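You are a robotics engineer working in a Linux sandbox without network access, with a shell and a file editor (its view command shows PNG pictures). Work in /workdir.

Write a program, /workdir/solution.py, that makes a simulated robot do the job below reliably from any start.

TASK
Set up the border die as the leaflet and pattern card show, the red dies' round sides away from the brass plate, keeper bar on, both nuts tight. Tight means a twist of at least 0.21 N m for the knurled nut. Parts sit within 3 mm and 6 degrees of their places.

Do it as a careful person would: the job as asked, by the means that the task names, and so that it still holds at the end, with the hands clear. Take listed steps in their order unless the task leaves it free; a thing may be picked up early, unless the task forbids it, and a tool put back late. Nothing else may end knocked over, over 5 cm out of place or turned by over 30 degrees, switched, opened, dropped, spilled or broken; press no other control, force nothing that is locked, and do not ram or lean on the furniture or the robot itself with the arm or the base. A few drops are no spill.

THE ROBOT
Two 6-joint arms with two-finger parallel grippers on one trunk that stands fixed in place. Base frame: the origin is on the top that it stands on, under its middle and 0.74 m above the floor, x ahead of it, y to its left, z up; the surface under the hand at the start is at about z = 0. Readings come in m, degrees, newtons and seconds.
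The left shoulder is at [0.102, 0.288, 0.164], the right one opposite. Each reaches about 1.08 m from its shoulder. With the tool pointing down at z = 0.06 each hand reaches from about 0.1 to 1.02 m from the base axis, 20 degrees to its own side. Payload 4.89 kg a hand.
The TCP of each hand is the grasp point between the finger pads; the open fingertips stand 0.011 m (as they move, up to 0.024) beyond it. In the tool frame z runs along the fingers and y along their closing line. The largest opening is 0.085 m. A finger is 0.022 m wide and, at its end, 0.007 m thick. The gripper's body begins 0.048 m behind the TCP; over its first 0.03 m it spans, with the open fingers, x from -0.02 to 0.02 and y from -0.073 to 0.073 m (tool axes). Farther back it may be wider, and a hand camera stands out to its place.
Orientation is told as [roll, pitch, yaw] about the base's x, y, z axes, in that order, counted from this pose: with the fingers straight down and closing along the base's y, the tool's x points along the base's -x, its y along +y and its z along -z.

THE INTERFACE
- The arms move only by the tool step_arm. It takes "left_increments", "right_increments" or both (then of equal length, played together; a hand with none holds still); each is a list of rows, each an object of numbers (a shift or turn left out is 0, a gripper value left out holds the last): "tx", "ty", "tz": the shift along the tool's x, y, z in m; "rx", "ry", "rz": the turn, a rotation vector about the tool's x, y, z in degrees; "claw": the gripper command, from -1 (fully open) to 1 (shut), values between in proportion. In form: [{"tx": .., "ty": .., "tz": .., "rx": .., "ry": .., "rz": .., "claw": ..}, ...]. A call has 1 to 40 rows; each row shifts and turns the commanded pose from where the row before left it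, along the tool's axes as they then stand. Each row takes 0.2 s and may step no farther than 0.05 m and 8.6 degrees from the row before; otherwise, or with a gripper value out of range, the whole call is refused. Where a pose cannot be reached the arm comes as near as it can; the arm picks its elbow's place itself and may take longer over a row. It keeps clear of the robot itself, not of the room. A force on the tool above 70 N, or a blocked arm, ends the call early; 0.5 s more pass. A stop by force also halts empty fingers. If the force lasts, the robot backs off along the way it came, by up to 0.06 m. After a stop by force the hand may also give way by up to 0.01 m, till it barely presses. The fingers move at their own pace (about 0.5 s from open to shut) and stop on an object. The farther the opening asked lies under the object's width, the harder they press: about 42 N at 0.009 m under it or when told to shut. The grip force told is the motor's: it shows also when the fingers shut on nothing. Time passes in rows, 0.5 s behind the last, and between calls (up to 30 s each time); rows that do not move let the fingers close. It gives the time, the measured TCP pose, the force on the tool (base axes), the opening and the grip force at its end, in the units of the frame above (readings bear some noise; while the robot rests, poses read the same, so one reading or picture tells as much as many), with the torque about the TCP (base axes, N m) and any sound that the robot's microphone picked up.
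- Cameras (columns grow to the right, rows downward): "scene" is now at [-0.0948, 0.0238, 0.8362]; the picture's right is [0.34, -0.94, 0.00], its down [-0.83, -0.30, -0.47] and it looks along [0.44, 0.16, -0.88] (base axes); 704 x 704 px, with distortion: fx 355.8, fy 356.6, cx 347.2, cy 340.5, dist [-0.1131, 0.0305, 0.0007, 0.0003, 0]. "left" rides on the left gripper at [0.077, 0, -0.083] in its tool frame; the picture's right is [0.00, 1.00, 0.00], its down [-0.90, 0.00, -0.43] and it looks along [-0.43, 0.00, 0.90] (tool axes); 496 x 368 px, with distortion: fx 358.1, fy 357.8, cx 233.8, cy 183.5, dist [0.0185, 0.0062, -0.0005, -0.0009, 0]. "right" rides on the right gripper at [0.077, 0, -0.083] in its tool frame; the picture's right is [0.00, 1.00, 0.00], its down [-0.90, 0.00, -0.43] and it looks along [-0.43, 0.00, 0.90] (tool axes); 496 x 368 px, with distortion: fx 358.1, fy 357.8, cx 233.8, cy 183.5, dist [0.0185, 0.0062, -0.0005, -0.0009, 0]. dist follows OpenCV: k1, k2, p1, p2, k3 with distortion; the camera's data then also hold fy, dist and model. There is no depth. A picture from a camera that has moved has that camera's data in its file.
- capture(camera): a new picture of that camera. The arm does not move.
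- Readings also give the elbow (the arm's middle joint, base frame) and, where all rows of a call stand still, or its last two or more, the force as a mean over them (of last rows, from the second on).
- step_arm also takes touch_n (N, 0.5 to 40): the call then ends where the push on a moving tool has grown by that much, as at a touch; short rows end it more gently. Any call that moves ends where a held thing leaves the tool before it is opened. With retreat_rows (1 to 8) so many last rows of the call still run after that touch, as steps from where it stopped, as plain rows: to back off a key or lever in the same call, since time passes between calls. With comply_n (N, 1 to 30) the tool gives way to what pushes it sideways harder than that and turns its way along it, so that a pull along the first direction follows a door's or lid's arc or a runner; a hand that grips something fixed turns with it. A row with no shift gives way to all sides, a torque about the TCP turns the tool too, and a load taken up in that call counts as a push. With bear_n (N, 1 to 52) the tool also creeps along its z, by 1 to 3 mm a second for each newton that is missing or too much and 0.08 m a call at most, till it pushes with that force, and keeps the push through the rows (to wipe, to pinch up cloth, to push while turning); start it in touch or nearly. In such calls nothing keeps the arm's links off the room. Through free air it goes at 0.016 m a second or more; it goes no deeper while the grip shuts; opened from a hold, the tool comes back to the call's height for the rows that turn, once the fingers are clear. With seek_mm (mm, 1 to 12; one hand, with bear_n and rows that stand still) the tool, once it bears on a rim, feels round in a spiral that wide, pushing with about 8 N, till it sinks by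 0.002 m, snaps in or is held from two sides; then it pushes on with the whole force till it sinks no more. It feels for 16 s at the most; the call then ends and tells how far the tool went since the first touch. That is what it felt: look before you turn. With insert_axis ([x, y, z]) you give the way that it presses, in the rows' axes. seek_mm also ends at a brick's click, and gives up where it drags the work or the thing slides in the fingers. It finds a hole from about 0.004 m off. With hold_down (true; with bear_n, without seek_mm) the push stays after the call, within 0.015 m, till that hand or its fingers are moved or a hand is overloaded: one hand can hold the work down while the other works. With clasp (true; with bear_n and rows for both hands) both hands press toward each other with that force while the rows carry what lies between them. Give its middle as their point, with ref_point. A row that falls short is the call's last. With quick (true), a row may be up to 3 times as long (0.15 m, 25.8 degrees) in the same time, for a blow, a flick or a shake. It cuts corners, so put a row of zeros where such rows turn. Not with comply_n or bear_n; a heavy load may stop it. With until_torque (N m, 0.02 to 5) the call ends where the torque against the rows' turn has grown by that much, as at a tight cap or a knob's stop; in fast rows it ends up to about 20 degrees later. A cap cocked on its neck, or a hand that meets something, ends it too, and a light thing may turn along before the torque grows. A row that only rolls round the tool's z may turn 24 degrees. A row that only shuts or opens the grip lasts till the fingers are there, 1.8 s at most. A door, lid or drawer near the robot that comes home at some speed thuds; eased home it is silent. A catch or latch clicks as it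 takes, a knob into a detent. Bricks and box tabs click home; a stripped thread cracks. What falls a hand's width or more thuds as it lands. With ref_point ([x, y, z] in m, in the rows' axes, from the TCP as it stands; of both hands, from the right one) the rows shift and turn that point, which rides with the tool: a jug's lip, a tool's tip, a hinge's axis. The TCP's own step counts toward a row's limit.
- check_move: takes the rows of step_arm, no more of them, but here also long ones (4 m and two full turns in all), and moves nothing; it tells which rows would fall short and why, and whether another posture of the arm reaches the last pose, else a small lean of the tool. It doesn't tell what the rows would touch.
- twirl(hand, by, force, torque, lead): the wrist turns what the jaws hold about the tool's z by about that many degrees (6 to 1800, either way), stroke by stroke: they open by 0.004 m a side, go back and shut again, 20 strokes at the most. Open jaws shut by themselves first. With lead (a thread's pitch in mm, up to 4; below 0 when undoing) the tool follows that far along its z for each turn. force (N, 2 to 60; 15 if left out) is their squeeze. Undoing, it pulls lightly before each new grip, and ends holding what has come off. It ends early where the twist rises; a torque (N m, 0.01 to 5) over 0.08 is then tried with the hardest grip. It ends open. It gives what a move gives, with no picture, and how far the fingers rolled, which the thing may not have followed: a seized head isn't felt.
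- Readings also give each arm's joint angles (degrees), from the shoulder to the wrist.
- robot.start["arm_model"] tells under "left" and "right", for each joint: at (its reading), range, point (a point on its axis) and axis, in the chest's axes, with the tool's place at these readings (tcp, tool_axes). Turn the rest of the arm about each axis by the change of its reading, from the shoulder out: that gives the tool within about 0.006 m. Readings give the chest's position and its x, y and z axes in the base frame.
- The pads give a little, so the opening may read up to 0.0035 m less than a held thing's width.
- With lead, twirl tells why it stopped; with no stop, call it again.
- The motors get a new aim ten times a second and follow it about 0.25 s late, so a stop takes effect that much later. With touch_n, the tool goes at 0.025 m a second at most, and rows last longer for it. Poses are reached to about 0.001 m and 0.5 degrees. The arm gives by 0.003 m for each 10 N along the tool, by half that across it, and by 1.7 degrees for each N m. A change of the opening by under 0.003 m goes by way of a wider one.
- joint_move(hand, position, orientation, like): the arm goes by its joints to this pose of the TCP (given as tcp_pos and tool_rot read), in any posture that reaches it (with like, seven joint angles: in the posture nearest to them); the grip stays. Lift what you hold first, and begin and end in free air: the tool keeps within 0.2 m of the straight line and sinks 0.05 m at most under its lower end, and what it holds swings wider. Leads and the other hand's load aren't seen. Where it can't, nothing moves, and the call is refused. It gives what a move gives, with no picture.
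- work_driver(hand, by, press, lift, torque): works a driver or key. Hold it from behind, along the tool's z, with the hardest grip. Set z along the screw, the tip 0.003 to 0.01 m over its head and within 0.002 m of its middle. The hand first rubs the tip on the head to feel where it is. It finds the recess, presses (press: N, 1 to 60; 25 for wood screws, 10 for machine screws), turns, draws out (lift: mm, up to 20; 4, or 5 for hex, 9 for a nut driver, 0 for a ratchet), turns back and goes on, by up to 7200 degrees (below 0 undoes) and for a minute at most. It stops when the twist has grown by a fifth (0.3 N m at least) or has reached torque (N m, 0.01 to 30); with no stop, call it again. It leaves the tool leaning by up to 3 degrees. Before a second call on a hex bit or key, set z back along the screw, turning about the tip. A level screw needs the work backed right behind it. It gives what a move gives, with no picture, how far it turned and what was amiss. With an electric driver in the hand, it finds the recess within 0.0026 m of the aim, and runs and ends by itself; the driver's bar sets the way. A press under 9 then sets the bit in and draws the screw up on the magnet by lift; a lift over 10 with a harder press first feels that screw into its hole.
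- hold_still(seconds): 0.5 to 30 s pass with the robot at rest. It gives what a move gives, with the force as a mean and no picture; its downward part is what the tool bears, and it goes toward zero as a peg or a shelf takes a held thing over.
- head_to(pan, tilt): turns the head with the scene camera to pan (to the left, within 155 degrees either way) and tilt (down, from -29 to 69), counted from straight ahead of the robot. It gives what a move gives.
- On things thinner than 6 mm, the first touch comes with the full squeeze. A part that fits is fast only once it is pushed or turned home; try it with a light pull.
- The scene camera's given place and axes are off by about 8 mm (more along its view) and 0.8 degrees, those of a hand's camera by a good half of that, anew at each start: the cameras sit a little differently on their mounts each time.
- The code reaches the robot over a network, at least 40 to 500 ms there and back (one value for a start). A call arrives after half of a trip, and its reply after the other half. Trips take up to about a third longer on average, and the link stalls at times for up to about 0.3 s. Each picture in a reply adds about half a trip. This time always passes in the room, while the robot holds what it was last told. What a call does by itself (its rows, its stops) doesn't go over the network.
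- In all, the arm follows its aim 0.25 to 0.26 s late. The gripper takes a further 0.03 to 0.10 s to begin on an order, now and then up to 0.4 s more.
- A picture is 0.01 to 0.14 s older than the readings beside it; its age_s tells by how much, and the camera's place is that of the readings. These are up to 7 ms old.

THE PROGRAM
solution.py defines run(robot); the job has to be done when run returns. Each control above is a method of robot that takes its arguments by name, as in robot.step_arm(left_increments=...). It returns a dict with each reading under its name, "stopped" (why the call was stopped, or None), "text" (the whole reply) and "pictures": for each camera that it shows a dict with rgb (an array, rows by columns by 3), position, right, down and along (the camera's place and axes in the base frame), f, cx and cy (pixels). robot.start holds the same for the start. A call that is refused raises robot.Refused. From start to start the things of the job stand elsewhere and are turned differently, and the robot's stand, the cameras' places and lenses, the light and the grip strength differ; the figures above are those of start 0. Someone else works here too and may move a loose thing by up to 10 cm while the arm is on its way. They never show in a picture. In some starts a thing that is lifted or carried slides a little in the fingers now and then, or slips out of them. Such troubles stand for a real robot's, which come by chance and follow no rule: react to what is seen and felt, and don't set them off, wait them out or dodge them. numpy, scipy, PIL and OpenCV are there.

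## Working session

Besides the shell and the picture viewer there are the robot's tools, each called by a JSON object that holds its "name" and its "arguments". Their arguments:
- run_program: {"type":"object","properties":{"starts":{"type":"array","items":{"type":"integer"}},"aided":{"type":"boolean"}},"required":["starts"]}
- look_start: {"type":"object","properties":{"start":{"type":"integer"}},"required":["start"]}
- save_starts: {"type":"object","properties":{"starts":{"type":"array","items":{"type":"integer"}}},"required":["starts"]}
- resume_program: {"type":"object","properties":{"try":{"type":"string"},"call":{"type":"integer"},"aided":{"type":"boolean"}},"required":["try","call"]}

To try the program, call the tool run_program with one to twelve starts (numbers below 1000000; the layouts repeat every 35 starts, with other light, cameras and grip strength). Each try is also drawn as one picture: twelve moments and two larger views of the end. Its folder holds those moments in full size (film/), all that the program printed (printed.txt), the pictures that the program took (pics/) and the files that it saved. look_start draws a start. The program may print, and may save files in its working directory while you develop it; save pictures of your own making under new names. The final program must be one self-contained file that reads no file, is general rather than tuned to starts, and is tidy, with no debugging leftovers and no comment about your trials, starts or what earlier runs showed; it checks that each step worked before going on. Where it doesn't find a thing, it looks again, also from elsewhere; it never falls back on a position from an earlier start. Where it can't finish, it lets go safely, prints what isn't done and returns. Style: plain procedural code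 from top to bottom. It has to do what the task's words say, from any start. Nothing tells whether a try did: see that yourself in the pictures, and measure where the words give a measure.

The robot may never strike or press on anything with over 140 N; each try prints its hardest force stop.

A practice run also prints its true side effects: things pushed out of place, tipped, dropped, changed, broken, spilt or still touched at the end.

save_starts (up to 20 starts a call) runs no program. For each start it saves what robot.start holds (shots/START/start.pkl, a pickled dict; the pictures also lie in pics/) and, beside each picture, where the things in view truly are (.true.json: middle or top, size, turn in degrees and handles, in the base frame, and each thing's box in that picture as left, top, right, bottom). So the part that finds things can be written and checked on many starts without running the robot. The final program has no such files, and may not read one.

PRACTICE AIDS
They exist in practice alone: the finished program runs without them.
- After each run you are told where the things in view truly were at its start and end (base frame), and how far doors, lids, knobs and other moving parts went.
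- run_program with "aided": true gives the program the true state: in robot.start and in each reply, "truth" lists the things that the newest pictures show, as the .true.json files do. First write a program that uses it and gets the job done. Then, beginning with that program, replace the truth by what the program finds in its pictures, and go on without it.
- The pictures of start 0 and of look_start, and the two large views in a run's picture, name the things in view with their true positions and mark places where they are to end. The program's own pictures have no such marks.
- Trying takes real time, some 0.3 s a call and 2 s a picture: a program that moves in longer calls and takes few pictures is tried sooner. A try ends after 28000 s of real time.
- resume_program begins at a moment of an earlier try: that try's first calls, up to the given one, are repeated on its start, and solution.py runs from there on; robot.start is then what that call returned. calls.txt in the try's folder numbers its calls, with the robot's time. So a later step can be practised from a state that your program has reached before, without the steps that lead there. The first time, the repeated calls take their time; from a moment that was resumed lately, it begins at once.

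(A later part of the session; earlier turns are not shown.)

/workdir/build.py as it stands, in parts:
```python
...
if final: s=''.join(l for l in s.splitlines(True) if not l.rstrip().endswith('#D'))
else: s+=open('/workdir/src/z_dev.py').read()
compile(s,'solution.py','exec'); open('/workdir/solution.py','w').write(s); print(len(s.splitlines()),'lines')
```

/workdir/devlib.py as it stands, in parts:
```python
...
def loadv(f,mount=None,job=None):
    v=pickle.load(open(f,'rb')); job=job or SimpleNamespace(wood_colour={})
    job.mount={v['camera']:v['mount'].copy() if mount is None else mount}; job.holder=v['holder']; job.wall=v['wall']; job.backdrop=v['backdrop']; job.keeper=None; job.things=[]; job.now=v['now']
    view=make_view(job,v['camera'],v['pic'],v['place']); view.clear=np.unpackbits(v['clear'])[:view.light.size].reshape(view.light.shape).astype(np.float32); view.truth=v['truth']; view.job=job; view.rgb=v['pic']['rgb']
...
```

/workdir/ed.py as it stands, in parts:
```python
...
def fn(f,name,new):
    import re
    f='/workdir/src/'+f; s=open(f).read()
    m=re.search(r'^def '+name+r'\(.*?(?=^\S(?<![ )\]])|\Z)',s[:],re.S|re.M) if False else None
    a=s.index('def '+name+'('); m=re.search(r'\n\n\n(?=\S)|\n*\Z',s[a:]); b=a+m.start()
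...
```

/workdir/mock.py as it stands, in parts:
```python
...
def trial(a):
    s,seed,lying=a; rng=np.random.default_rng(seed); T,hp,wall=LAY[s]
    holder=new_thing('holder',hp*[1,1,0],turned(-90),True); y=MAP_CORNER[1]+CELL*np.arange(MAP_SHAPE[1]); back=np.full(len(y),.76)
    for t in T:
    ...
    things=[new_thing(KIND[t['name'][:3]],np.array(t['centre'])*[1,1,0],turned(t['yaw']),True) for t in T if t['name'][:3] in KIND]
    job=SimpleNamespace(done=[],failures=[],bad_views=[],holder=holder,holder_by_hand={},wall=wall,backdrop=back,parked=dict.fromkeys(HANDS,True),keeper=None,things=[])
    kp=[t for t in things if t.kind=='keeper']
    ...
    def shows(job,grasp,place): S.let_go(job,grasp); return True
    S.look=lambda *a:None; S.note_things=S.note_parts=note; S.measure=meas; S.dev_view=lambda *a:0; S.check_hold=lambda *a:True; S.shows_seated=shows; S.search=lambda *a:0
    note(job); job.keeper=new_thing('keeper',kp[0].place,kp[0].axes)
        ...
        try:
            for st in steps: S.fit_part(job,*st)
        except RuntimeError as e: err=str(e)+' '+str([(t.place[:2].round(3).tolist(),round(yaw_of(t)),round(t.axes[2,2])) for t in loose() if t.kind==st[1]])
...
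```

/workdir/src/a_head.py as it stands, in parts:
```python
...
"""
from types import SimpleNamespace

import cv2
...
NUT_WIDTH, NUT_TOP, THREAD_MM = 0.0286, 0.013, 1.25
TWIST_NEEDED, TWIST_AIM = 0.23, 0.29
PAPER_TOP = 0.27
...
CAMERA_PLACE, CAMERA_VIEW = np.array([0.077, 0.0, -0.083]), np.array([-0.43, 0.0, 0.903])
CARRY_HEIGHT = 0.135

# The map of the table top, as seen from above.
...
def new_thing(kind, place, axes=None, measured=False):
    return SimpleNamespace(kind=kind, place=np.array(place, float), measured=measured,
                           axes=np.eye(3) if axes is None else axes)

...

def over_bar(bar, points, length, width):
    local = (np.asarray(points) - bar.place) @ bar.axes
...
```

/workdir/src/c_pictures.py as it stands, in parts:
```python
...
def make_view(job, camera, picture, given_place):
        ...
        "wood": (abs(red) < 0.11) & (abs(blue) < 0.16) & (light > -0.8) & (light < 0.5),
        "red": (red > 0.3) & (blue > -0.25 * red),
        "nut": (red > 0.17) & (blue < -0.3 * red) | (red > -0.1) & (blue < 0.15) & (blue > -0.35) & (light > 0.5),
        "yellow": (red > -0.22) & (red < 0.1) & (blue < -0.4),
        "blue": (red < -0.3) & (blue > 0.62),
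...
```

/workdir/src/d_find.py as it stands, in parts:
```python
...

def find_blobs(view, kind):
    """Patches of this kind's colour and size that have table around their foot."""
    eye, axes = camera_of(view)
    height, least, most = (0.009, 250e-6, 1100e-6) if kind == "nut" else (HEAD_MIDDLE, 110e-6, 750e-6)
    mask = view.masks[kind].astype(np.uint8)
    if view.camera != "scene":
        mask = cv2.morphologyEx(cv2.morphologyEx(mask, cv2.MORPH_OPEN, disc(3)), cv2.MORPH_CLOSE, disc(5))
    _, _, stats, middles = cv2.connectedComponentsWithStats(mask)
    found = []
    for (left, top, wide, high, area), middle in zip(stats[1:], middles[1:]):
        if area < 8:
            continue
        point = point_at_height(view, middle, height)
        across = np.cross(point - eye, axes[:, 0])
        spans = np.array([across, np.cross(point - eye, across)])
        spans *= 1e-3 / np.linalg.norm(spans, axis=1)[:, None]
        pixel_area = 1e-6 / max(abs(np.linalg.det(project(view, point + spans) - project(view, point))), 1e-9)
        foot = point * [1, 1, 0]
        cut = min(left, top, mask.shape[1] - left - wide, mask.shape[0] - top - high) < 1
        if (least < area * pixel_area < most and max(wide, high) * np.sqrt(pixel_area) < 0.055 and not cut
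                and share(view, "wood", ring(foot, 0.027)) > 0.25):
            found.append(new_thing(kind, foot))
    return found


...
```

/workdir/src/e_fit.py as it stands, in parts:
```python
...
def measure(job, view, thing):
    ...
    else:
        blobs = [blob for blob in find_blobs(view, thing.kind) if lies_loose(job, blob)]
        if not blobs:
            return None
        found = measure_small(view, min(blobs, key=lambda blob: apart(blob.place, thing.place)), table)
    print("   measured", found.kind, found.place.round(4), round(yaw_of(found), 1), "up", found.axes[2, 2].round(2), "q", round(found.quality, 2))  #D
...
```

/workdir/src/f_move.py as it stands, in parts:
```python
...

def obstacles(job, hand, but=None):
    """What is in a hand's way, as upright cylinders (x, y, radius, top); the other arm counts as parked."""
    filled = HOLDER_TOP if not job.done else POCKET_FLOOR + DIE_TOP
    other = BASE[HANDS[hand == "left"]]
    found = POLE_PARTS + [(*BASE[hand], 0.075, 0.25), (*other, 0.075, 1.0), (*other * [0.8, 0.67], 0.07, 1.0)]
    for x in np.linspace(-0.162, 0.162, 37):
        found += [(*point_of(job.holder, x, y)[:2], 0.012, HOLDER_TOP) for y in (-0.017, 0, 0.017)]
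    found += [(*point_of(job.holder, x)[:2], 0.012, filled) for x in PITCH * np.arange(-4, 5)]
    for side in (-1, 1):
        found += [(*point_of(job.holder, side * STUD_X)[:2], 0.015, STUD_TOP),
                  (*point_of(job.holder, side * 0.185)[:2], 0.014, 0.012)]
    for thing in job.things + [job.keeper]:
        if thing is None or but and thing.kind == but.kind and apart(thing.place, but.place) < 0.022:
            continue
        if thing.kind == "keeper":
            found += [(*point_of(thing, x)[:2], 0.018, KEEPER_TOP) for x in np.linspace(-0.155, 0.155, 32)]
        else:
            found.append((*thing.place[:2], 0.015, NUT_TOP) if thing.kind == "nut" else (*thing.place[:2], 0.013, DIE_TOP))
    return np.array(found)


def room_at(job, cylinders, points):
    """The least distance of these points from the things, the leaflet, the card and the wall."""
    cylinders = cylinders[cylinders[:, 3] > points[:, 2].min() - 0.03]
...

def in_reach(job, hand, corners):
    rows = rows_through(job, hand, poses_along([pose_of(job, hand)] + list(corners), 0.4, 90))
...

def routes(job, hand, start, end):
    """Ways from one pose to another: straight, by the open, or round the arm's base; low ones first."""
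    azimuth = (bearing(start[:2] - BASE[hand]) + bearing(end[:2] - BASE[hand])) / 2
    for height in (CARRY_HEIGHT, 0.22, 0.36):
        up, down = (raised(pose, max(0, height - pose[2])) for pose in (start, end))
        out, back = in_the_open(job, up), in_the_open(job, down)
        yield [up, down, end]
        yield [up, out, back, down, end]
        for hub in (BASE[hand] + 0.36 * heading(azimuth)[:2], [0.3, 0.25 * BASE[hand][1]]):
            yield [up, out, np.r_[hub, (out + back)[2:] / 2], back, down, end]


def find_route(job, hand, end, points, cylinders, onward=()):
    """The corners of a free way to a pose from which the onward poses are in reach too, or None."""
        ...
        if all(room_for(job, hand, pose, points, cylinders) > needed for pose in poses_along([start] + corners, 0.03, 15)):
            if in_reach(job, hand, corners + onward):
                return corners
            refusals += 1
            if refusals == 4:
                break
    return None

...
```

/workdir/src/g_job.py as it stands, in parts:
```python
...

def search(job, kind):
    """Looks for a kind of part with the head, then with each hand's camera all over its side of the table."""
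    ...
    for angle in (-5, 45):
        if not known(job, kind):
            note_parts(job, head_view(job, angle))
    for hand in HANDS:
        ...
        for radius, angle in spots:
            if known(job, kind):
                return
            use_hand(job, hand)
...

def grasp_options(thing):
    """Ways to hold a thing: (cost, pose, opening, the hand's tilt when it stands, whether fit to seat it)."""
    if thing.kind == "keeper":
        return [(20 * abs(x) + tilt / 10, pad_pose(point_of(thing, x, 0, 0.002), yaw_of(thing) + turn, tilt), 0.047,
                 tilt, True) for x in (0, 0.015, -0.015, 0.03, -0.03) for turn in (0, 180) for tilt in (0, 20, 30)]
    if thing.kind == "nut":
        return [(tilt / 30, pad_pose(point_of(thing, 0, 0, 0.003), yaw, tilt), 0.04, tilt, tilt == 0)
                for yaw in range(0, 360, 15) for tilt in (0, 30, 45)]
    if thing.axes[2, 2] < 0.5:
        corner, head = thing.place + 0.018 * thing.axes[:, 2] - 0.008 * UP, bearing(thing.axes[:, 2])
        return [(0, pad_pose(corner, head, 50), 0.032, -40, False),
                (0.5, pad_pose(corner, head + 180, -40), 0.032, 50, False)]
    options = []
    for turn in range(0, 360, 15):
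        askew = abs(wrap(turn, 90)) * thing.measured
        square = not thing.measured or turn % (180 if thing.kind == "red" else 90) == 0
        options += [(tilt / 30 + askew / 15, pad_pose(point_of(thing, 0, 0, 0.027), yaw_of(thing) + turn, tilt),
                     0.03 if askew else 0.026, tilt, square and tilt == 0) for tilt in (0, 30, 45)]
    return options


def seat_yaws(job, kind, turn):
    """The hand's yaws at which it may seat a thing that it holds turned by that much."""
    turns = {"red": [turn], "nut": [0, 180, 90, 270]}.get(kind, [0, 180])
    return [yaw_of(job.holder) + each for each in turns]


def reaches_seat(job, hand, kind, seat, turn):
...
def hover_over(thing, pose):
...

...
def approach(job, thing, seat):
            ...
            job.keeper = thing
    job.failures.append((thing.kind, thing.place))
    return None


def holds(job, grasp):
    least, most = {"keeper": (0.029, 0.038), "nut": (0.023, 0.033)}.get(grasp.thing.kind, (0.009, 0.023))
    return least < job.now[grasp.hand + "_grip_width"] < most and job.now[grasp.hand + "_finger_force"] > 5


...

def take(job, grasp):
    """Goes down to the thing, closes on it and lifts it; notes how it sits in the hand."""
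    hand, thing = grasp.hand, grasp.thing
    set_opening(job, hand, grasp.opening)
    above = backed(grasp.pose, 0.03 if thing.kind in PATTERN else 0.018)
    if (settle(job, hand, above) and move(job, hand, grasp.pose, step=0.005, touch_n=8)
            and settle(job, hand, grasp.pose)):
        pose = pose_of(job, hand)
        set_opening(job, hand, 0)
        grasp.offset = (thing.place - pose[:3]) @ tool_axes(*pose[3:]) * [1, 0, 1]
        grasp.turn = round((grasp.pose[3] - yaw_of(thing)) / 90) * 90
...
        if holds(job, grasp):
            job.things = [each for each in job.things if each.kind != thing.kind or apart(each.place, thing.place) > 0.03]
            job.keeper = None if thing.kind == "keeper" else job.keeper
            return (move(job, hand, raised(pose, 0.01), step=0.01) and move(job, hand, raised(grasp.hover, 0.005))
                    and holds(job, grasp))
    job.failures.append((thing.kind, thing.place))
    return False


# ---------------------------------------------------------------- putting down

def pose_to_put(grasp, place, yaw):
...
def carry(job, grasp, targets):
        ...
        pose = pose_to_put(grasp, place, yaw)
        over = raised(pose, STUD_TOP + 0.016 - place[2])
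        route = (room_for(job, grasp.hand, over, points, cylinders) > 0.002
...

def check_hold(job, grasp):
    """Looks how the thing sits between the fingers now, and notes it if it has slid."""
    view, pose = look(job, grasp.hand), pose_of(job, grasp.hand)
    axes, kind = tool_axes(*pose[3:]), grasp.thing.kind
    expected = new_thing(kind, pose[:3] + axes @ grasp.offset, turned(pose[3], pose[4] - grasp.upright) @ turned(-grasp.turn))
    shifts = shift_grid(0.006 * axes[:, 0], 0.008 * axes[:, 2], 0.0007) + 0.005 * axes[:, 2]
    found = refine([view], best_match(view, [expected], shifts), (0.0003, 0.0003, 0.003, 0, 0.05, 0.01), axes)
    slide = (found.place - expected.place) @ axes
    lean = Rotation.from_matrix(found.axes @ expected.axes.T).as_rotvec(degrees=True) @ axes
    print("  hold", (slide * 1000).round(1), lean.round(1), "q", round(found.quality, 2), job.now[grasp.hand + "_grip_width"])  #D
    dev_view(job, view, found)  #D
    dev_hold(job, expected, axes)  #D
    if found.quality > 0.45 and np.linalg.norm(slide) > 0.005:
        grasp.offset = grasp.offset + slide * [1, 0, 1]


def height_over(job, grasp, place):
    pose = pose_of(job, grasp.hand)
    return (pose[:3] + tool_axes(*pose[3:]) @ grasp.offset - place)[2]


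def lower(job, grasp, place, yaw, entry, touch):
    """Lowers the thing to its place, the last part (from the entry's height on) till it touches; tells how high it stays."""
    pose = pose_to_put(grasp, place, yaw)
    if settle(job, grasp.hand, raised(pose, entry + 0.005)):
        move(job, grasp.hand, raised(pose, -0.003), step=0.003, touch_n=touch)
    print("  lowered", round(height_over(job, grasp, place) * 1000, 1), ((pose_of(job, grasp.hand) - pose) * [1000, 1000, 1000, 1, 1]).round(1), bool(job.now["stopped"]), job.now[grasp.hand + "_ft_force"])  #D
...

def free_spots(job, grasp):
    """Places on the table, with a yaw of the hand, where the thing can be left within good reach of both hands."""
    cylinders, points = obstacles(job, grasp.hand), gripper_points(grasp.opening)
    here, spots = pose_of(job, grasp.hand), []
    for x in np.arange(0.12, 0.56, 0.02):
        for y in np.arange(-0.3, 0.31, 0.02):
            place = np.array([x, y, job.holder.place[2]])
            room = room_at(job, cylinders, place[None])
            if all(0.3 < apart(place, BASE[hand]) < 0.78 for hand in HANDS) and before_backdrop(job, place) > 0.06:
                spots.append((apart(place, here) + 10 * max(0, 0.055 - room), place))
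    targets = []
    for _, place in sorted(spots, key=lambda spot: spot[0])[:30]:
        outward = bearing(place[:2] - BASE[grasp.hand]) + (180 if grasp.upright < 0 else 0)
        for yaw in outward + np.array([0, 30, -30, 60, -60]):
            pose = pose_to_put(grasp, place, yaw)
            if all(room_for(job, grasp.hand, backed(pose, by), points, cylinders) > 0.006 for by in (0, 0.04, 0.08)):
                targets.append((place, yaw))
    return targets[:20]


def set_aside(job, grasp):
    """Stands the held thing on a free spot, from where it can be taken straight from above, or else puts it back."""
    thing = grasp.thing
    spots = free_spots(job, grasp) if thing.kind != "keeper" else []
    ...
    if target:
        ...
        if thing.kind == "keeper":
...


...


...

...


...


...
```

```bash
cd /workdir && cat > t13.py <<'EOF'
from devlib import *
v=loadv('runs/019_start16/v199.pkl'); job=v.job; job.done=[1]; job.parked={'left':False,'right':True}
T=[('red',.137,.309),('red',.206,-.284),('red',.361,-.267),('red',.075,-.107),('nut',.059,.306),('nut',.396,.1),('white',.325,-.225),('white',.254,.429)]
job.things=[new_thing(k,[x,y,0]) for k,x,y in T]; job.keeper=new_thing('keeper',[.199,.071,0],turned(-96))
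job.now=dict(left_tcp_pos=[0.0328, 0.1593, 0.1318],left_tool_rot=[0,30,-145],left_grip_width=.0141); job.robot=SimpleNamespace(check_move=lambda **k:{'text':''})
g=SimpleNamespace(hand='left',thing=new_thing('yellow',[.068,.184,0]),opening=.026,upright=30,offset=np.array([-0.0245,0,0.0478]))
sp=free_spots(job,g); print(len(sp),[(p[:2].round(2).tolist(),round(y)) for p,y in sp[::3]])
pts,cyl=load_points(job,g),obstacles(job,'left'); start=pose_of(job,'left'); print(start,arm_shape('left',start).plane,room_for(job,'left',start,pts,cyl))
for place,yaw in sp[:1]:
    over=unwound('left',raised(pose_to_put(g,place,yaw),.084)); print(over.round(2))
    for r in routes(job,'left',start,over):
        P=poses_along([start]+r,.03,15); m=[room_for(job,'left',p,pts,cyl) for p in P]; i=np.argmin(m); print(round(m[i],3),P[i].round(2),round(arm_shape('left',P[i]).radius,2))
EOF
python t13.py; for a in "14 0" "21 0" "34 0"; do python mock.py one $a | tail -7 | cut -c1-110; done
```

```text
20 [([0.12, 0.12], -79), ([0.12, 0.1], -79), ([0.12, 0.08], -50), ([0.12, 0.06], -21), ([0.12, 0.02], -51), ([0.14, 0.12], -45), ([0.12, 0.0], -52)]
[   0.0328    0.1593    0.1318 -145.       30.    ] -88.83549538389401 0.023164731511691926
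[  0.12   0.12   0.14 -78.69  30.  ]
-0.011 [   0.09    0.13    0.14 -105.21   30.  ] 0.4
-0.015 [   0.1     0.11    0.14 -105.21   30.  ] 0.43
-0.021 [   0.08    0.06    0.14 -111.85   30.  ] 0.47
-0.012 [   0.15    0.1     0.14 -130.26   30.  ] 0.41
-0.011 [   0.09    0.13    0.22 -105.21   30.  ] 0.4
-0.015 [   0.1     0.11    0.22 -105.21   30.  ] 0.43
-0.021 [   0.08    0.06    0.22 -111.85   30.  ] 0.47
-0.012 [   0.15    0.1     0.22 -130.26   30.  ] 0.41
-0.011 [   0.09    0.13    0.36 -105.21   30.  ] 0.4
-0.015 [   0.1     0.11    0.36 -105.21   30.  ] 0.43
-0.021 [   0.08    0.06    0.36 -111.85   30.  ] 0.47
-0.012 [   0.15    0.1     0.36 -130.26   30.  ] 0.41
  plan red right [  0.338  -0.304   0.051 270.      0.   ] 0.22 True True
  plan red right [  0.338  -0.304   0.051 249.      0.   ] 0.33 True True
  plan red right [  0.338  -0.304   0.051 249.      0.   ] 0.27 True True
  took 0.014 20 [0.    0.    0.051] 0
  lowered -3.0 [ 0.  0. -3.  0.  0.] False 0
== red 9 141

  lowered -3.0 [ 0.  0. -3.  0.  0.] False 0
  plan red right [ 0.4   -0.28   0.051 45.     0.   ] 0.13 True True
  plan red right [ 0.4   -0.28   0.051 52.38   0.   ] 0.15 True True
  took 0.014 20 [0.    0.    0.051] 0
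  lowered -3.0 [ 0.  0. -3. -0. -0.] False 0
== keeper bar 164

== nut 1 154
  plan nut right [  0.127   0.143   0.027 345.      0.   ] 0.44 True True
  plan nut right [  0.127   0.143   0.027 345.      0.   ] 0.21 True True
  took 0.028 20 [0.    0.    0.027] 0
  lowered -3.0 [ 0.  0. -3. -0.  0.] False 0
== nut 2 167
```

```bash
cd /workdir && python - <<'EOF'
import pickle,numpy as np
L=pickle.load(open('lay.pkl','rb'))
for s,p in((14,(.233,-.057)),(21,(.244,-.114)),(34,(.53,-.287))):
    T,h,w=L[s]; print(s,h.round(3),[(t['name'][:6],t['centre'][:2],t['yaw']) for t in T if np.hypot(*np.subtract(t['centre'][:2],p))<.2 and (s==34 or t['name'][:3] in('kee','whi','knu') or np.hypot(*np.subtract(t['centre'][:2],p))<.08)])
# clearances in the real layouts
from solution import *
mh=[];mk=[]
for s,(T,h,w) in L.items():
    k=[t for t in T if t['name'][:3]=='kee']
    if k: mk.append((round(abs(k[0]['centre'][0]-h[0]),3),s))
print(sorted(mk)[:8])
EOF
```

```text
14 [ 0.263 -0.044 -0.   ] [('red sc', [0.233, -0.057], -55.0), ('keeper', [0.185, -0.05], -90.0), ('knurle', [0.085, -0.102], -27.0)]
21 [ 0.308 -0.195 -0.   ] [('keeper', [0.244, -0.114], -85.0)]
34 [ 0.321 -0.045 -0.   ] [('knurle', [0.53, -0.287], -103.0)]
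[(0.064, 21), (0.068, 20), (0.071, 13), (0.076, 26), (0.077, 31), (0.078, 14), (0.078, 15), (0.079, 24)]
```

```bash
cd /workdir && ./dv.sh 019_start27 "== keeper" 40 110 | sed -n '/took/,/== nut/p' | head -12; ./dv.sh 019_start0 "== red die for pocket 3" 40 110 | sed -n '/took/,/== red/p' | head -8; ./dv.sh 019_start7 "== red die for pocket 9" 60 110 | grep -v "vs truth" | head -16; cat runs/01[89]*/dev.txt | grep -A2 "^  hold" | grep -v "vs truth" | paste - - - 2>/dev/null | grep -c hold;  cat runs/01[89]*/dev.txt | grep "^  hold" | sed 's/[][]/ /g' | awk '{if ($6>1.5||$6<-1.5||$9<0.5) print}'
```

```text
  took 0.034 20.5 [0.0003 0.     0.0264] [0.6, 0.4, -0.9]
  hold [-1.4 -0.1  8.8] [-0.   0.4  0.2] q 0.35 0.034
   vs truth #443 [-0.1 -0.3 -8.2] yaw -0.5 tilt 9
   true slide [-1.1  0.   0.7] tilt 9
  lowered 14.0 [-0.1  0.6 14.   0.1 -0.6] True [4.4, 5.1, -2.5]
  felt -3.1 
   vs truth #450 [-0.1 -0.1 -0.1] yaw -0.0 tilt 0
  shows [ 0.0001 -0.0011 -0.0002] 0.81
== nut 1 561.1
  took 0.0277 20.9 [0.0001 0.     0.0261] [-0.7, -0.2, -0.5]
  hold [-0.7 -0.1  1.1] [-0.  -0.7 -0. ] q 0.56 0.0277
   vs truth #470 [ 0.8 -0.4 -0.6] yaw -23.0 tilt 1
  took 0.0141 41.8 [-0.      0.      0.0505] [-0.3, -0.4, 0.6]
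  hold [-1.5  0.2 10.9] [-0.  -0.1  0.1] q 0.56 0.0141
   vs truth #232 [ 0.1 -0.4 -0.4] yaw -0.2 tilt 1
   true slide [-1.1  0.1 10.5] tilt 1
  lowered -0.0 [ 0.6 -0.6 -0.  -0.1 -0.1] False [-3.9, 4.4, 5.5]
  shows 0.78
== red die for pocket 7 254.8
  took 0.014 42.1 [-0.0002 -0.      0.0506] [-0.1, 0.7, 0.4]
== red die for pocket 9 489.9
  plan red right [ 0.567 -0.487  0.051  0.     0.   ] 0.57 True True
  plan red right [ 0.567 -0.487  0.051 60.     0.   ] 0.39 True True
search red
  plan red right [ 0.101 -0.277  0.053  0.    30.   ] 2.64 False False
  plan red right [ 0.1   -0.277  0.053 15.    30.   ] 2.68 False False
  plan red right [ 0.1   -0.276  0.053 30.    30.   ] 2.74 False False
  plan red right [ 0.1   -0.276  0.053 45.    30.   ] 2.81 False False
  plan red right [ 0.099 -0.275  0.053 60.    30.   ] 2.87 False True
   measured red [ 0.0987 -0.2768 -0.    ] -61.0 up 1.0 q 0.43
  plan red right [ 0.101 -0.276  0.053 28.981 30.   ] 2.61 False False
  plan red right [  0.098  -0.275   0.053 118.981  30.   ] 2.82 False True
   measured red [ 0.0989 -0.2764 -0.    ] -61.9 up 1.0 q 0.5
  plan red right [  0.098  -0.274   0.053 118.07   30.   ] 2.64 False True
  took 0.0141 33.6 [-0.0244 -0.      0.0475] [-0.5, 0.3, -0.4]
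  lowered -0.2 [-1.8  0.1 -0.2  0.2  0.1] True [0.2, 1.1, -0.4]
91
  hold  -0.8 -0.   0.9    0.  -0.3 -0.1  q 0.49 0.0139
  hold  -1.5 -0.1  3.     0.   0.5 -0.1  q 0.45 0.0142
  hold   0.7 -0.2 -1.7    0.  -1.6 -0.1  q 0.86 0.0139
  hold  -1.5  0.1  2.3   0.  0.1 0.   q 0.39 0.0143
  hold   1.5  0.1 -0.5   0.  1.7 0.1  q 0.82 0.0139
  hold  -1.4 -0.1  8.8   -0.   0.4  0.2  q 0.35 0.034
  hold  -1.5  0.   3.8   0.  1.9 0.   q 0.58 0.0139
  hold  -1.5 -0.2  2.6   -0.   0.  -0.1  q 0.42 0.0137
```

```bash
cd /workdir && python - <<'EOF'
from ed import *
sub('a_head.py','from types import SimpleNamespace\n','import re\nfrom types import SimpleNamespace\n',
'TWIST_NEEDED, TWIST_AIM = 0.23, 0.29','TWIST_NEEDED, TWIST_SURE, TWIST_AIM = 0.21, 0.25, 0.29',
'''    return SimpleNamespace(kind=kind, place=np.array(place, float), measured=measured,
''','''    return SimpleNamespace(kind=kind, place=np.array(place, float), measured=measured, astray=False,
''','CARRY_HEIGHT = 0.135\n','CARRY_HEIGHT, BACK_OFF = 0.135, 0.086\n')
sub('c_pictures.py','"red": (red > 0.3) & (blue > -0.25 * red),','"red": (red > 0.3) & (blue > -0.25 * red) | (red > 0.14) & (blue > 0.14),',
'"yellow": (red > -0.22) & (red < 0.1) & (blue < -0.4),','"yellow": (red > -0.28) & ((red < 0.1) & (blue < -0.4) | (red < -0.04) & (blue < -0.12) & (light > 0.4)),')
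fn('d_find.py','find_blobs','''
def find_blobs(view, kind):
    """Patches of this kind's colour and size, as things that stand on the table; each has its pixels."""
    eye, axes = camera_of(view)
    height, least, most = (0.009, 250e-6, 1300e-6) if kind == "nut" else (HEAD_MIDDLE, 110e-6, 900e-6)
    mask = view.masks[kind].astype(np.uint8)
    if view.camera != "scene":
        mask = cv2.morphologyEx(cv2.morphologyEx(mask, cv2.MORPH_OPEN, disc(3)), cv2.MORPH_CLOSE, disc(5))
    count, labels, stats, middles = cv2.connectedComponentsWithStats(mask)
    found = []
    for label in range(1, count):
        left, top, wide, high, area = stats[label]
        if area < 8 or min(left, top, mask.shape[1] - left - wide, mask.shape[0] - top - high) < 1:
            continue
        point = point_at_height(view, middles[label], height)
        across = np.cross(point - eye, axes[:, 0])
        spans = np.array([across, np.cross(point - eye, across)])
        spans *= 1e-3 / np.linalg.norm(spans, axis=1)[:, None]
        pixel_area = 1e-6 / max(abs(np.linalg.det(project(view, point + spans) - project(view, point))), 1e-9)
        if least < area * pixel_area < most and max(wide, high) * np.sqrt(pixel_area) < 0.055:
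            found.append(new_thing(kind, point * [1, 1, 0]))
            found[-1].pixel, found[-1].pixels = middles[label], np.argwhere(labels == label)[:, ::-1]
    return found
''')
fn('d_find.py','lies_loose','''
def is_fixture(job, view, blob):
    """Whether a blob is a part that is already seated, the brass plate, the keeper's shine, a print or the robot."""
    for part in job.seated:
        middle = part.place + (0.009 if part.kind == "nut" else HEAD_MIDDLE + 0.004) * UP
        if part.kind == blob.kind and apart(point_at_height(view, blob.pixel, middle[2]), middle) < 0.015:
            return True
    plate = new_thing("plate", point_of(job.holder, 0, -HOLDER_WIDTH / 2), job.holder.axes)
    if blob.kind in ("yellow", "nut") and over_bar(plate, point_at_height(view, blob.pixel, HOLDER_TOP / 2), 0.1, 0.014):
        return True
    if blob.kind == "white" and job.keeper and over_bar(job.keeper, blob.place, KEEPER_LENGTH + 0.03, KEEPER_WIDTH + 0.02):
        return True
    return (before_backdrop(job, blob.place) < -0.005 or blob.place[1] < job.wall or apart(blob.place, POLE) < 0.05
            or min(apart(blob.place, BASE[hand]) for hand in HANDS) < 0.085)


def loose_blobs(job, view, kind):
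    """The loose parts of a kind in a picture. One that has fallen onto the holder is marked as astray."""
    found = []
    for blob in find_blobs(view, kind):
        blob.astray = over_bar(job.holder, blob.place, HOLDER_LENGTH + 0.02, HOLDER_WIDTH + 0.01)
        possible = kind in job.dropped if blob.astray else share(view, "wood", ring(blob.place, 0.027)) > 0.25
        if possible and not is_fixture(job, view, blob):
            found.append(blob)
    return found
''')
fn('d_find.py','note_things','''
def forget(job, thing, within):
    job.things = [each for each in job.things if each.kind != thing.kind or apart(each.place, thing.place) > within]


def note_things(job, view):
    """Brings the list of loose dies and nuts up to date with a picture."""
    job.things = [thing for thing in job.things if share(view, "wood", ring(thing.place + 0.008 * UP, 0.011)) < 0.95]
    for kind in ("red", "yellow", "blue", "green", "white", "nut"):
        for new in loose_blobs(job, view, kind):
            if view.camera != "scene":
                forget(job, new, 0.022)
            if not any(old.kind == kind and apart(old.place, new.place) <= 0.022 for old in job.things):
                job.things.append(new)
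''')
sub('e_fit.py','''        blobs = [blob for blob in find_blobs(view, thing.kind) if lies_loose(job, blob)]
        if not blobs:
            return None
        found = measure_small(view, min(blobs, key=lambda blob: apart(blob.place, thing.place)), table)
''','''        blobs = [blob for blob in loose_blobs(job, view, thing.kind) if not blob.astray]
        blob = min(blobs, key=lambda each: apart(each.place, thing.place), default=None)
        found = measure_small(view, thing, table) if blob is None or apart(blob.place, thing.place) > 0.02 else None
        if blob and (found is None or found.quality < 0.5):
            found = measure_small(view, blob, table)
        elif found.quality < 0.5:
            return None
''')
open('src/e_fit.py','a').write('''def measure_astray(views, blobs):
    """A part in any posture, from its blobs in two views from above. It counts as standing under its top,
    its x runs along its blob, and its stretch tells how much longer than wide that is."""
    heights = np.arange(0.008, 0.1, 0.0005)
    points = [np.array([point_at_height(view, blob.pixel, z) for z in heights]) for view, blob in zip(views, blobs)]
    gaps = apart(*points)
    top = np.mean(points, axis=0)[np.argmin(gaps)]
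    outline = np.array([point_at_height(views[0], pixel, top[2])[:2] for pixel in blobs[0].pixels[::3]])
    spreads, directions = np.linalg.eigh(np.cov(outline.T))
    tall = NUT_TOP if blobs[0].kind == "nut" else DIE_TOP
    thing = new_thing(blobs[0].kind, top - tall * UP, turned(bearing(directions[:, 1])), True)
    thing.astray, thing.stretch = True, np.sqrt(spreads[1] / spreads[0])
    print("   astray", top.round(4), round(yaw_of(thing)), round(thing.stretch, 2), "gap", gaps.min().round(4))  #D
    return thing if gaps.min() < 0.004 else None


''')
fn('f_move.py','obstacles','''
def obstacles(job, hand, but=None):
    """What is in a hand's way, as upright cylinders (x, y, radius, top); the other arm counts as parked."""
    other = BASE[HANDS[hand == "left"]]
    found = POLE_PARTS + [(*BASE[hand], 0.075, 0.25), (*other, 0.075, 1.0), (*other * [0.8, 0.67], 0.07, 1.0)]
    for x in np.linspace(-0.162, 0.162, 37):
        found += [(*point_of(job.holder, x, y)[:2], 0.012, HOLDER_TOP) for y in (-0.017, 0, 0.017)]
    for side in (-1, 1):
        found += [(*point_of(job.holder, side * STUD_X)[:2], 0.013, STUD_TOP),
                  (*point_of(job.holder, side * 0.185)[:2], 0.014, 0.012)]
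    loose = [thing for thing in job.things + [job.keeper]
             if thing and not (but and thing.kind == but.kind and apart(thing.place, but.place) < 0.045
                               and apart(thing.place, middle_of(but)) < (0.045 if but.astray else 0.025))]
    for thing in loose + job.seated:
        foot = HOLDER_TOP if thing.astray else thing.place[2]
        if thing.kind == "keeper":
            found += [(*point_of(thing, x)[:2], 0.018, foot + KEEPER_TOP) for x in np.linspace(-0.155, 0.155, 32)]
        elif thing.kind == "nut":
            found.append((*thing.place[:2], 0.015, foot + NUT_TOP))
        else:
            found.append((*thing.place[:2], 0.009 if foot > 0.005 else 0.013, foot + DIE_TOP))
    return np.array(found)
''')
sub('f_move.py','''             if thing and not (but and thing.kind == but.kind and apart(thing.place, but.place) < 0.045
                               and apart(thing.place, middle_of(but)) < (0.045 if but.astray else 0.025))]
''','''             if thing and not (but and thing.kind == but.kind and apart(thing.place, head_of(but)) < 0.025)]
''')
sub('a_head.py','def over_bar(','''def head_of(thing):
    """The middle of a die's coloured head; of other things, their place."""
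    return point_of(thing, 0, 0, HEAD_MIDDLE) if thing.kind in PATTERN else thing.place


def over_bar(''')
fn('f_move.py','in_reach','''
def rows_short(job, hand, corners):
    """How many rows of this way remain from the first one that the arm can't do; zero if it can do all."""
    rows = rows_through(job, hand, poses_along([pose_of(job, hand)] + list(corners), 0.4, 90))
    short = re.search(r"fall short\\D*(\\d*)", job.robot.check_move(**{hand + "_increments": rows})["text"])
    return max(1, len(rows) + 1 - int(short[1] or 1)) if short else 0
''')
fn('f_move.py','routes','''
def routes(job, hand, start, end):
    """Ways from one pose to another: straight, by the open, or round the arm's base; low ones first."""
    azimuth = (bearing(start[:2] - BASE[hand]) + bearing(end[:2] - BASE[hand])) / 2
    for height in (CARRY_HEIGHT, 0.22, 0.36):
        up, down = (raised(pose, max(0, height - pose[2])) for pose in (start, end))
        out, back = in_the_open(job, up), in_the_open(job, down)
        yield [up, down, end]
        yield [up, out, back, down, end]
        for hub in (BASE[hand] + 0.36 * heading(azimuth)[:2], [0.3, 0.25 * BASE[hand][1]]):
            yield [up, out, np.r_[hub, (out + back)[2:] / 2], back, down, end]
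            yield [up, out, np.r_[hub, out[2:]], np.r_[hub, back[2:]], back, down, end]
''')
sub('f_move.py','''            if in_reach(job, hand, corners + onward):
                return corners
            refusals += 1
            if refusals == 4:
                break
''','''            short, refusals = rows_short(job, hand, corners + onward), refusals + 1
            if not short:
                return corners
            if short <= len(onward) or refusals == 7:
                break
''')

fn('g_job.py','known','''
def failures(job, thing):
    """How often a thing has been tried in vain at its place. Close to the leaflet or the card it may be a print."""
    doubt = 2 * (not thing.measured and before_backdrop(job, thing.place) < 0.025)
    return doubt + sum(kind == thing.kind and apart(place, thing.place) < 0.025 for kind, place in job.failures)


def known(job, kind, tries):
    """The things of a kind with fewer failures than that, the most promising first."""
    things = [thing for thing in job.things + [job.keeper] if thing and thing.kind == kind and failures(job, thing) < tries]
    return sorted(things, key=lambda thing: (not thing.astray, failures(job, thing) // 2, apart(thing.place, job.focus)))
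''')
s=open('src/g_job.py').read()
s=s.replace('def search(job, kind):','def search(job, kind, tries):').replace('''        if not known(job, kind):
            note_parts''','''        if not known(job, kind, tries):
            note_parts''').replace('''            if known(job, kind):
                return''','''            if known(job, kind, tries):
                return''')
open('src/g_job.py','w').write(s)
fn('g_job.py','grasp_options','''
def grasp_options(thing):
    """Ways to hold a thing: (cost, pose, opening, the hand's tilt when it stands, whether fit to seat it)."""
    yaw, turns, nut = yaw_of(thing), range(0, 360, 15), thing.kind == "nut"
    if thing.kind == "keeper":
        return [(20 * abs(x) + tilt / 10, pad_pose(point_of(thing, x, 0, 0.002), yaw + turn, tilt), 0.047, tilt, True)
                for x in (0, 0.015, -0.015, 0.03, -0.03) for turn in (0, 180) for tilt in (0, 20, 30)]
    if thing.astray:
        corner = np.maximum(point_of(thing, 0, 0, (NUT_TOP if nut else DIE_TOP) - 0.011), [-1, -1, 0.002])
        return [(tilt / 30 + (thing.stretch - 1) * abs(wrap(turn, 180)) / 5, pad_pose(corner, yaw + turn + 90 * nut, tilt),
                 0.038 if nut else 0.028, 40 if nut and thing.stretch > 1.2 else tilt, False)
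                for turn in turns for tilt in (0, 30)]
    if nut:
        return [(cost, pad_pose(point_of(thing, 0, 0, 0.003), turn, tilt), 0.04, tilt, tilt == 0)
                for turn in turns for tilt, cost in ((0, 0), (30, 1), (45, 1.5))]
    if thing.axes[2, 2] < 0.5:
        corner, head = thing.place + 0.018 * thing.axes[:, 2] - 0.008 * UP, bearing(thing.axes[:, 2])
        return [(0, pad_pose(corner, head, 50), 0.032, -40, False),
                (0.5, pad_pose(corner, head + 180, -40), 0.032, 50, False)]
    options = []
    for turn in turns:
        askew = abs(wrap(turn, 90)) * thing.measured
        square = not thing.measured or turn % (180 if thing.kind == "red" else 90) == 0
        options += [(cost + askew / 15, pad_pose(point_of(thing, 0, 0, 0.027), yaw + turn, tilt),
                     0.03 if askew else 0.026, tilt, square and tilt == 0) for tilt, cost in ((0, 0), (45, 1), (30, 1.4))]
    return options
''')
sub('g_job.py','return backed(pose, 0.15 if thing.kind == "keeper" else CARRY_HEIGHT - 0.051)','return backed(pose, 0.15 if thing.kind == "keeper" else BACK_OFF)',
'''    job.failures.append((thing.kind, thing.place))
    return None


def holds''','''    job.failures.append((thing.kind, head_of(thing)))
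    return None


def approach_astray(job, thing, seat):
    """Looks at a fallen part from two places above it and brings a hand over it; gives the grasp."""
    job.failures.append((thing.kind, thing.place))
    hand = min(HANDS, key=lambda each: abs(apart(thing.place, BASE[each]) - 0.42))
    use_hand(job, hand)
    outward, views, blobs = bearing(thing.place[:2] - BASE[hand]), [], []
    for side in (-1, 1):
        point = thing.place + 0.035 * side * heading(outward + 90) + HEAD_MIDDLE * UP
        view = look_at(job, hand, point, 0.22, [(outward + turn, 25) for turn in (0, 40, -40, 80, -80)])
        near = [blob for blob in (loose_blobs(job, view, thing.kind) if view else []) if apart(blob.place, thing.place) < 0.04]
        if not near:
            forget(job, thing, 0.001 if view and thing.astray else -1)
            return None
        views.append(view)
        blobs.append(min(near, key=lambda blob: apart(blob.place, thing.place)))
    found = measure_astray(views, blobs)
    if found:
        forget(job, thing, 0.001)
        forget(job, found, 0.025)
        job.things.append(found)
    grasp = found and plan_grasp(job, found, seat)
    return grasp if grasp and drive(job, grasp.hand, grasp.route, rest=2, opening=grasp.opening) else None


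def holds''')
fn('g_job.py','holds','''
def holds(job, grasp):
    return job.now[grasp.hand + "_grip_width"] > 0.006 and job.now[grasp.hand + "_finger_force"] > 5
''')
fn('g_job.py','take','''
def take(job, grasp):
    """Goes down to the thing, closes on it and lifts it; notes how it sits in the hand."""
    hand, thing = grasp.hand, grasp.thing
    set_opening(job, hand, grasp.opening)
    if (settle(job, hand, backed(grasp.pose, 0.03 if thing.kind in PATTERN else 0.018))
            and move(job, hand, grasp.pose, step=0.005, touch_n=8)):
        settle(job, hand, grasp.pose)
    pose = pose_of(job, hand)
    if np.linalg.norm((pose - grasp.pose)[:3]) < 0.004:
        width = set_opening(job, hand, 0)
        grasp.offset = (thing.place - pose[:3]) @ tool_axes(*pose[3:]) * [1, 0, 1]
        grasp.turn = round((grasp.pose[3] - yaw_of(thing)) / 90) * 90
        grasp.direct &= abs(width - {"keeper": KEEPER_WIDTH, "nut": NUT_WIDTH}.get(thing.kind, HEAD_WIDTH)) < 0.003
        print("  took", job.now[hand + "_grip_width"], job.now[hand + "_finger_force"], grasp.offset.round(4), job.now[hand + "_ft_force"])  #D
    if not holds(job, grasp):
        job.failures.append((thing.kind, head_of(thing)))
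        return False
    forget(job, new_thing(thing.kind, head_of(thing)), 0.025)
    job.keeper = None if thing.kind == "keeper" else job.keeper
    return (move(job, hand, raised(pose, 0.01), step=0.01) and move(job, hand, raised(backed(pose, BACK_OFF), 0.003))
            and holds(job, grasp))
''')
sub('g_job.py','over = raised(pose, STUD_TOP + 0.016 - place[2])','over = raised(pose, max(CARRY_HEIGHT - pose[2], STUD_TOP + 0.016 - place[2]))')
fn('g_job.py','check_hold','''
def check_hold(job, grasp):
    """Looks how the thing sits between the fingers now, and notes it if it has slid or swung."""
    view, pose = look(job, grasp.hand), pose_of(job, grasp.hand)
    axes, kind = tool_axes(*pose[3:]), grasp.thing.kind
    pinch = pose[:3] + axes @ [0, 0, min(grasp.offset[2], FINGERTIP) - 0.008]

    def swung(lean):
        place = pinch + tool_axes(pose[3], pose[4] + lean) @ (grasp.offset + (pose[:3] - pinch) @ axes)
        return new_thing(kind, place, turned(pose[3], pose[4] - grasp.upright + lean) @ turned(-grasp.turn))

    shifts = shift_grid(0.006 * axes[:, 0], 0.009 * axes[:, 2], 0.0008) + 0.006 * axes[:, 2]
    guesses = [swung(lean) for lean in range(-24, 25, 1 if kind == "keeper" else 3)]
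    still, slid = (refine([view], guess, (0.0005, 0.0003, 0.002, 0, 0.03, 0.01), axes)
                   for guess in (swung(0), best_match(view, guesses, shifts)))
    offset = (slid.place - pose[:3]) @ axes * [1, 0, 1]
    upright = pose[4] - np.degrees(np.arctan2(slid.axes[:, 2] @ heading(pose[3]), slid.axes[2, 2]))
    print("  hold", ((offset - grasp.offset) * 1000).round(1), round(upright - grasp.upright, 1), "q", round(still.quality, 2), round(slid.quality, 2), still.support, slid.support, job.now[grasp.hand + "_grip_width"])  #D
    dev_view(job, view, slid)  #D
    dev_hold(job, swung(0), axes)  #D
    if slid.quality < 0.4 or slid.support < 1.25 * still.support:
        offset, upright = (still.place - pose[:3]) @ axes * [1, 0, 1], grasp.upright
    if np.linalg.norm(offset - grasp.offset) > 0.004 and max(slid.quality, still.quality) > 0.4 or abs(upright - grasp.upright) > 2:
        print("  slid", ((offset - grasp.offset) * 1000).round(1), round(upright - grasp.upright, 1))  #D
        grasp.offset, grasp.upright = offset, upright
''')
fn('g_job.py','lower','''
def lower(job, grasp, place, yaw, entry, touch, beyond=0.003):
    """Lowers the thing to its place, from the entry's height on till it touches; tells how high it stays."""
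    hand, pose = grasp.hand, pose_to_put(grasp, place, yaw)
    if (move(job, hand, raised(pose, pose_of(job, hand)[2] - pose[2])) and settle(job, hand, raised(pose, entry + 0.005))):
        move(job, hand, raised(pose, -beyond), step=0.003, touch_n=touch)
    print("  lowered", round(height_over(job, grasp, place) * 1000, 1), ((pose_of(job, grasp.hand) - pose) * [1000, 1000, 1000, 1, 1]).round(1), bool(job.now["stopped"]), job.now[grasp.hand + "_ft_force"])  #D
    return height_over(job, grasp, place)
''')
fn('g_job.py','free_spots','''
def free_spots(job, grasp):
    """Places on the table, with a yaw of the hand, where the thing can be left within good reach of both hands."""
    cylinders, points = obstacles(job, grasp.hand), gripper_points(grasp.opening)
    here, spots, targets = pose_of(job, grasp.hand), [], []
    for x in np.arange(0.12, 0.56, 0.02):
        for y in np.arange(-0.3, 0.31, 0.02):
            place = np.array([x, y, 0])
            if (all(0.3 < apart(place, BASE[hand]) < 0.78 for hand in HANDS) and apart(place, POLE) > 0.16
                    and before_backdrop(job, place) > 0.06):
                wanted = 0.08 if grasp.thing.astray else 0.055
                spots.append((apart(place, here) + 10 * max(0, wanted - room_at(job, cylinders, place[None])), place))
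    for _, place in sorted(spots, key=lambda spot: spot[0])[:80]:
        if all(apart(place, listed) > 0.045 for listed, _ in targets):
            poses = [unwound(grasp.hand, pose_to_put(grasp, place, here[3] + turn)) for turn in range(0, 360, 30)]
            poses = [pose for pose in poses if abs(pose[3] - arm_shape(grasp.hand, pose).plane) < 160 and all(
                room_for(job, grasp.hand, backed(pose, by), points, cylinders) > 0.006 for by in (0, 0.04, 0.08))]
            targets += [(place, pose[3]) for pose in sorted(poses, key=lambda pose: abs(pose[3] - here[3]))[:4:2]]
    return targets[:20]
''')
fn('g_job.py','set_aside','''
def set_aside(job, grasp):
    """Stands the held thing on a free spot, from where it can be taken straight from above, or else puts it back."""
    thing = grasp.thing
    spots = free_spots(job, grasp) if thing.kind != "keeper" else []
    target = carry(job, grasp, spots + [(thing.place * [1, 1, 0], grasp.pose[3])] * (not thing.astray))
    if target:
        lower(job, grasp, *target, 0.012, 4, beyond=0.04)
    elif holds(job, grasp):
        move(job, grasp.hand, raised(pose_of(job, grasp.hand), -0.3), step=0.01, touch_n=4)
    if not (target and holds(job, grasp)):
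        return look_below(job, grasp)
    let_go(job, grasp)
    job.focus = target[0]
    if thing.kind == "keeper":
        job.keeper = thing
    else:
        job.things.append(new_thing(thing.kind, target[0]))


def look_below(job, grasp):
    """After a miss or a slip: opens the hand, draws it back and looks where the thing is now."""
    job.focus = pose_of(job, grasp.hand)[:3]
    job.dropped.add(grasp.thing.kind)
    let_go(job, grasp)
    set_opening(job, grasp.hand, 0.085)
    view = look(job, grasp.hand)
    note_parts(job, view)
    dev_view(job, view, None)  #D
''')
fn('g_job.py','seat_nut','''
def seat_nut(job, grasp, place, yaw):
    if abs(grasp.upright) > 3:
        return False
    lower(job, grasp, place, yaw, STUD_TOP - BOSS_TOP - KEEPER_TOP, 5)
    if not holds(job, grasp) or feel_in(job, grasp, place, 8, 3) > 0.014 or not holds(job, grasp):
        return False
    twists = []
    for _ in range(10):
        job.now = job.robot.twirl(hand=grasp.hand, by=720, force=25, lead=THREAD_MM, torque=0.2)
        print("  twirl", round(height_over(job, grasp, place) * 1000, 1), job.now["stopped"], job.now["fingers rolled"], job.now[grasp.hand + "_tool_rot"], dev_nuts(job, grasp.hand))  #D
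        if job.now["stopped"] or height_over(job, grasp, place) < -0.001:
            twists.append(tighten(job, grasp, place))
            if twists[-1] > TWIST_SURE or sum(twist > TWIST_NEEDED for twist in twists) > 1:
                return True
    let_go(job, grasp)
    raise RuntimeError("a nut did not get tight")
''')
fn('g_job.py','recover','''
def install(job, grasp, seat, put_in):
    """Carries the held part to its seat and puts it in, with a second go if it catches; tells whether it is in."""
    place = point_of(job.holder, *seat)
    for _ in range(2):
        here = pose_of(job, grasp.hand)[3]
        yaws = sorted(seat_yaws(job, grasp.thing.kind, grasp.turn),
                      key=lambda yaw: abs(unwound(grasp.hand, np.r_[place, yaw, 0])[3] - here))
        target = holds(job, grasp) and carry(job, grasp, [(place, yaw) for yaw in yaws])
        if not target:
            break
        check_hold(job, grasp)
        if put_in(job, grasp, *target):
            return shows_seated(job, grasp, place)
    print("  recover", job.now["stopped"], job.now[grasp.hand + "_grip_width"])  #D
    return False
''')
sub('g_job.py','''    if take(job, grasp):
        set_aside(job, grasp)
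    return False
''','''    take(job, grasp)
    return False
''')
fn('g_job.py','fit_part','''
def fit_part(job, name, kind, seat, put_in):
    """Finds a part of this kind and puts it to its seat, which is given in the holder's frame."""
    print("==", name, job.now["time"])  #D
    job.focus, tries = job.holder.place, 2
    for _ in range(16):
        if not known(job, kind, tries):
            search(job, kind, tries)
            tries += 2 * (not known(job, kind, tries))
        if not known(job, kind, tries):
            raise RuntimeError(f"the {name} was not found")
        thing = known(job, kind, tries)[0]
        astray = thing.astray or kind in job.dropped - {"keeper"} and failures(job, thing) % 2
        grasp = (approach_astray if astray else approach)(job, thing, seat)
        if grasp is None:
            continue
        if take(job, grasp) and grasp.direct and install(job, grasp, seat, put_in):
            job.seated.append(new_thing(kind, point_of(job.holder, *seat), job.holder.axes))
            job.done.append(name)
            return
        if holds(job, grasp):
            set_aside(job, grasp)
        else:
            look_below(job, grasp)
    raise RuntimeError(f"the {name} could not be put in")
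''')
sub('g_job.py','done=[], things=[], keeper=None, failures=[], bad_views=[],','done=[], seated=[], things=[], keeper=None, dropped=set(),\n                          failures=[], bad_views=[], focus=None,')
s=open('mock.py').read().replace("job=SimpleNamespace(done=[],","job=SimpleNamespace(done=[],seated=[],dropped=set(),").replace("    holder=new_thing('holder',hp*[1,1,0]","    hp=np.array([.325,hp[1],0]) if s in(14,21) else hp\n    holder=new_thing('holder',hp*[1,1,0]").replace("rng=np.random.default_rng(seed)","rng=np.random.default_rng(seed or s)")
open('mock.py','w').write(s)
s=open('devlib.py').read().replace("job.things=[];","job.things=[]; job.seated=v.get('seated',[]); job.dropped=v.get('dropped',set());"); open('devlib.py','w').write(s)
sub('z_dev.py','holder=job.holder, wall','holder=job.holder, seated=job.seated, dropped=job.dropped, wall')
s=open('st.py').read().replace("(recover|search|","(slid|astray|recover|search|"); open('st.py','w').write(s)
EOF
python build.py && python t12.py | tail -9; tail -c 300 src/e_fit.py | cat -A | tail -4; grep -n "def measure_astray" -B4 src/e_fit.py | head -6
```

```text
1479 lines
red 147 min [ 0.21  0.14 -0.9 ] p5 [ 0.31  0.17 -0.74] p95 [0.79 0.28 0.01] max [0.84 0.31 0.25]
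yellow 69 min [-0.23 -1.27  0.24] p5 [-0.2  -1.2   0.27] p95 [-0.03 -0.31  0.67] max [-0.02 -0.19  0.73]
nut 89 min [-0.24 -0.36 -0.62] p5 [-0.01 -0.33 -0.58] p95 [0.46 0.06 0.54] max [0.46 0.22 0.73]
5 381
018_start3/v327.pkl nut [-0.24  0.22  0.59] 21
019_start16/v142.pkl nut [-0.02  0.09  0.4 ] 9
019_start5/v222.pkl nut [-0.24  0.18  0.7 ] 28
019_start5/v230.pkl nut [-0.2   0.2   0.73] 27
019_start7/v377.pkl nut [-0.17  0.11  0.58] 29
    print("   astray", top.round(4), round(yaw_of(thing)), round(thing.stretch, 2), "gap", gaps.min().round(4))  #D$
    return thing if gaps.min() < 0.004 else None$
$
$
161-    print("   measured", found.kind, found.place.round(4), round(yaw_of(found), 1), "up", found.axes[2, 2].round(2), "q", round(found.quality, 2))  #D
162-    return found if found.quality > (0.4 if thing.kind == "keeper" else 0.3) else None
163-
164-
165:def measure_astray(views, blobs):
```

```bash
cd /workdir && time timeout 570 python mock.py 0,1
```

```text
70 trials; took 13.5
(25, 0, 'the red 9 could not be put in [([0.08, -0.55], 78, 1)]')
(34, 0, 'the nut 2 could not be put in [([0.53, -0.287], -103, 1)]')
real	5m12.669s
user	9m31.274s
sys	0m46.058s
```

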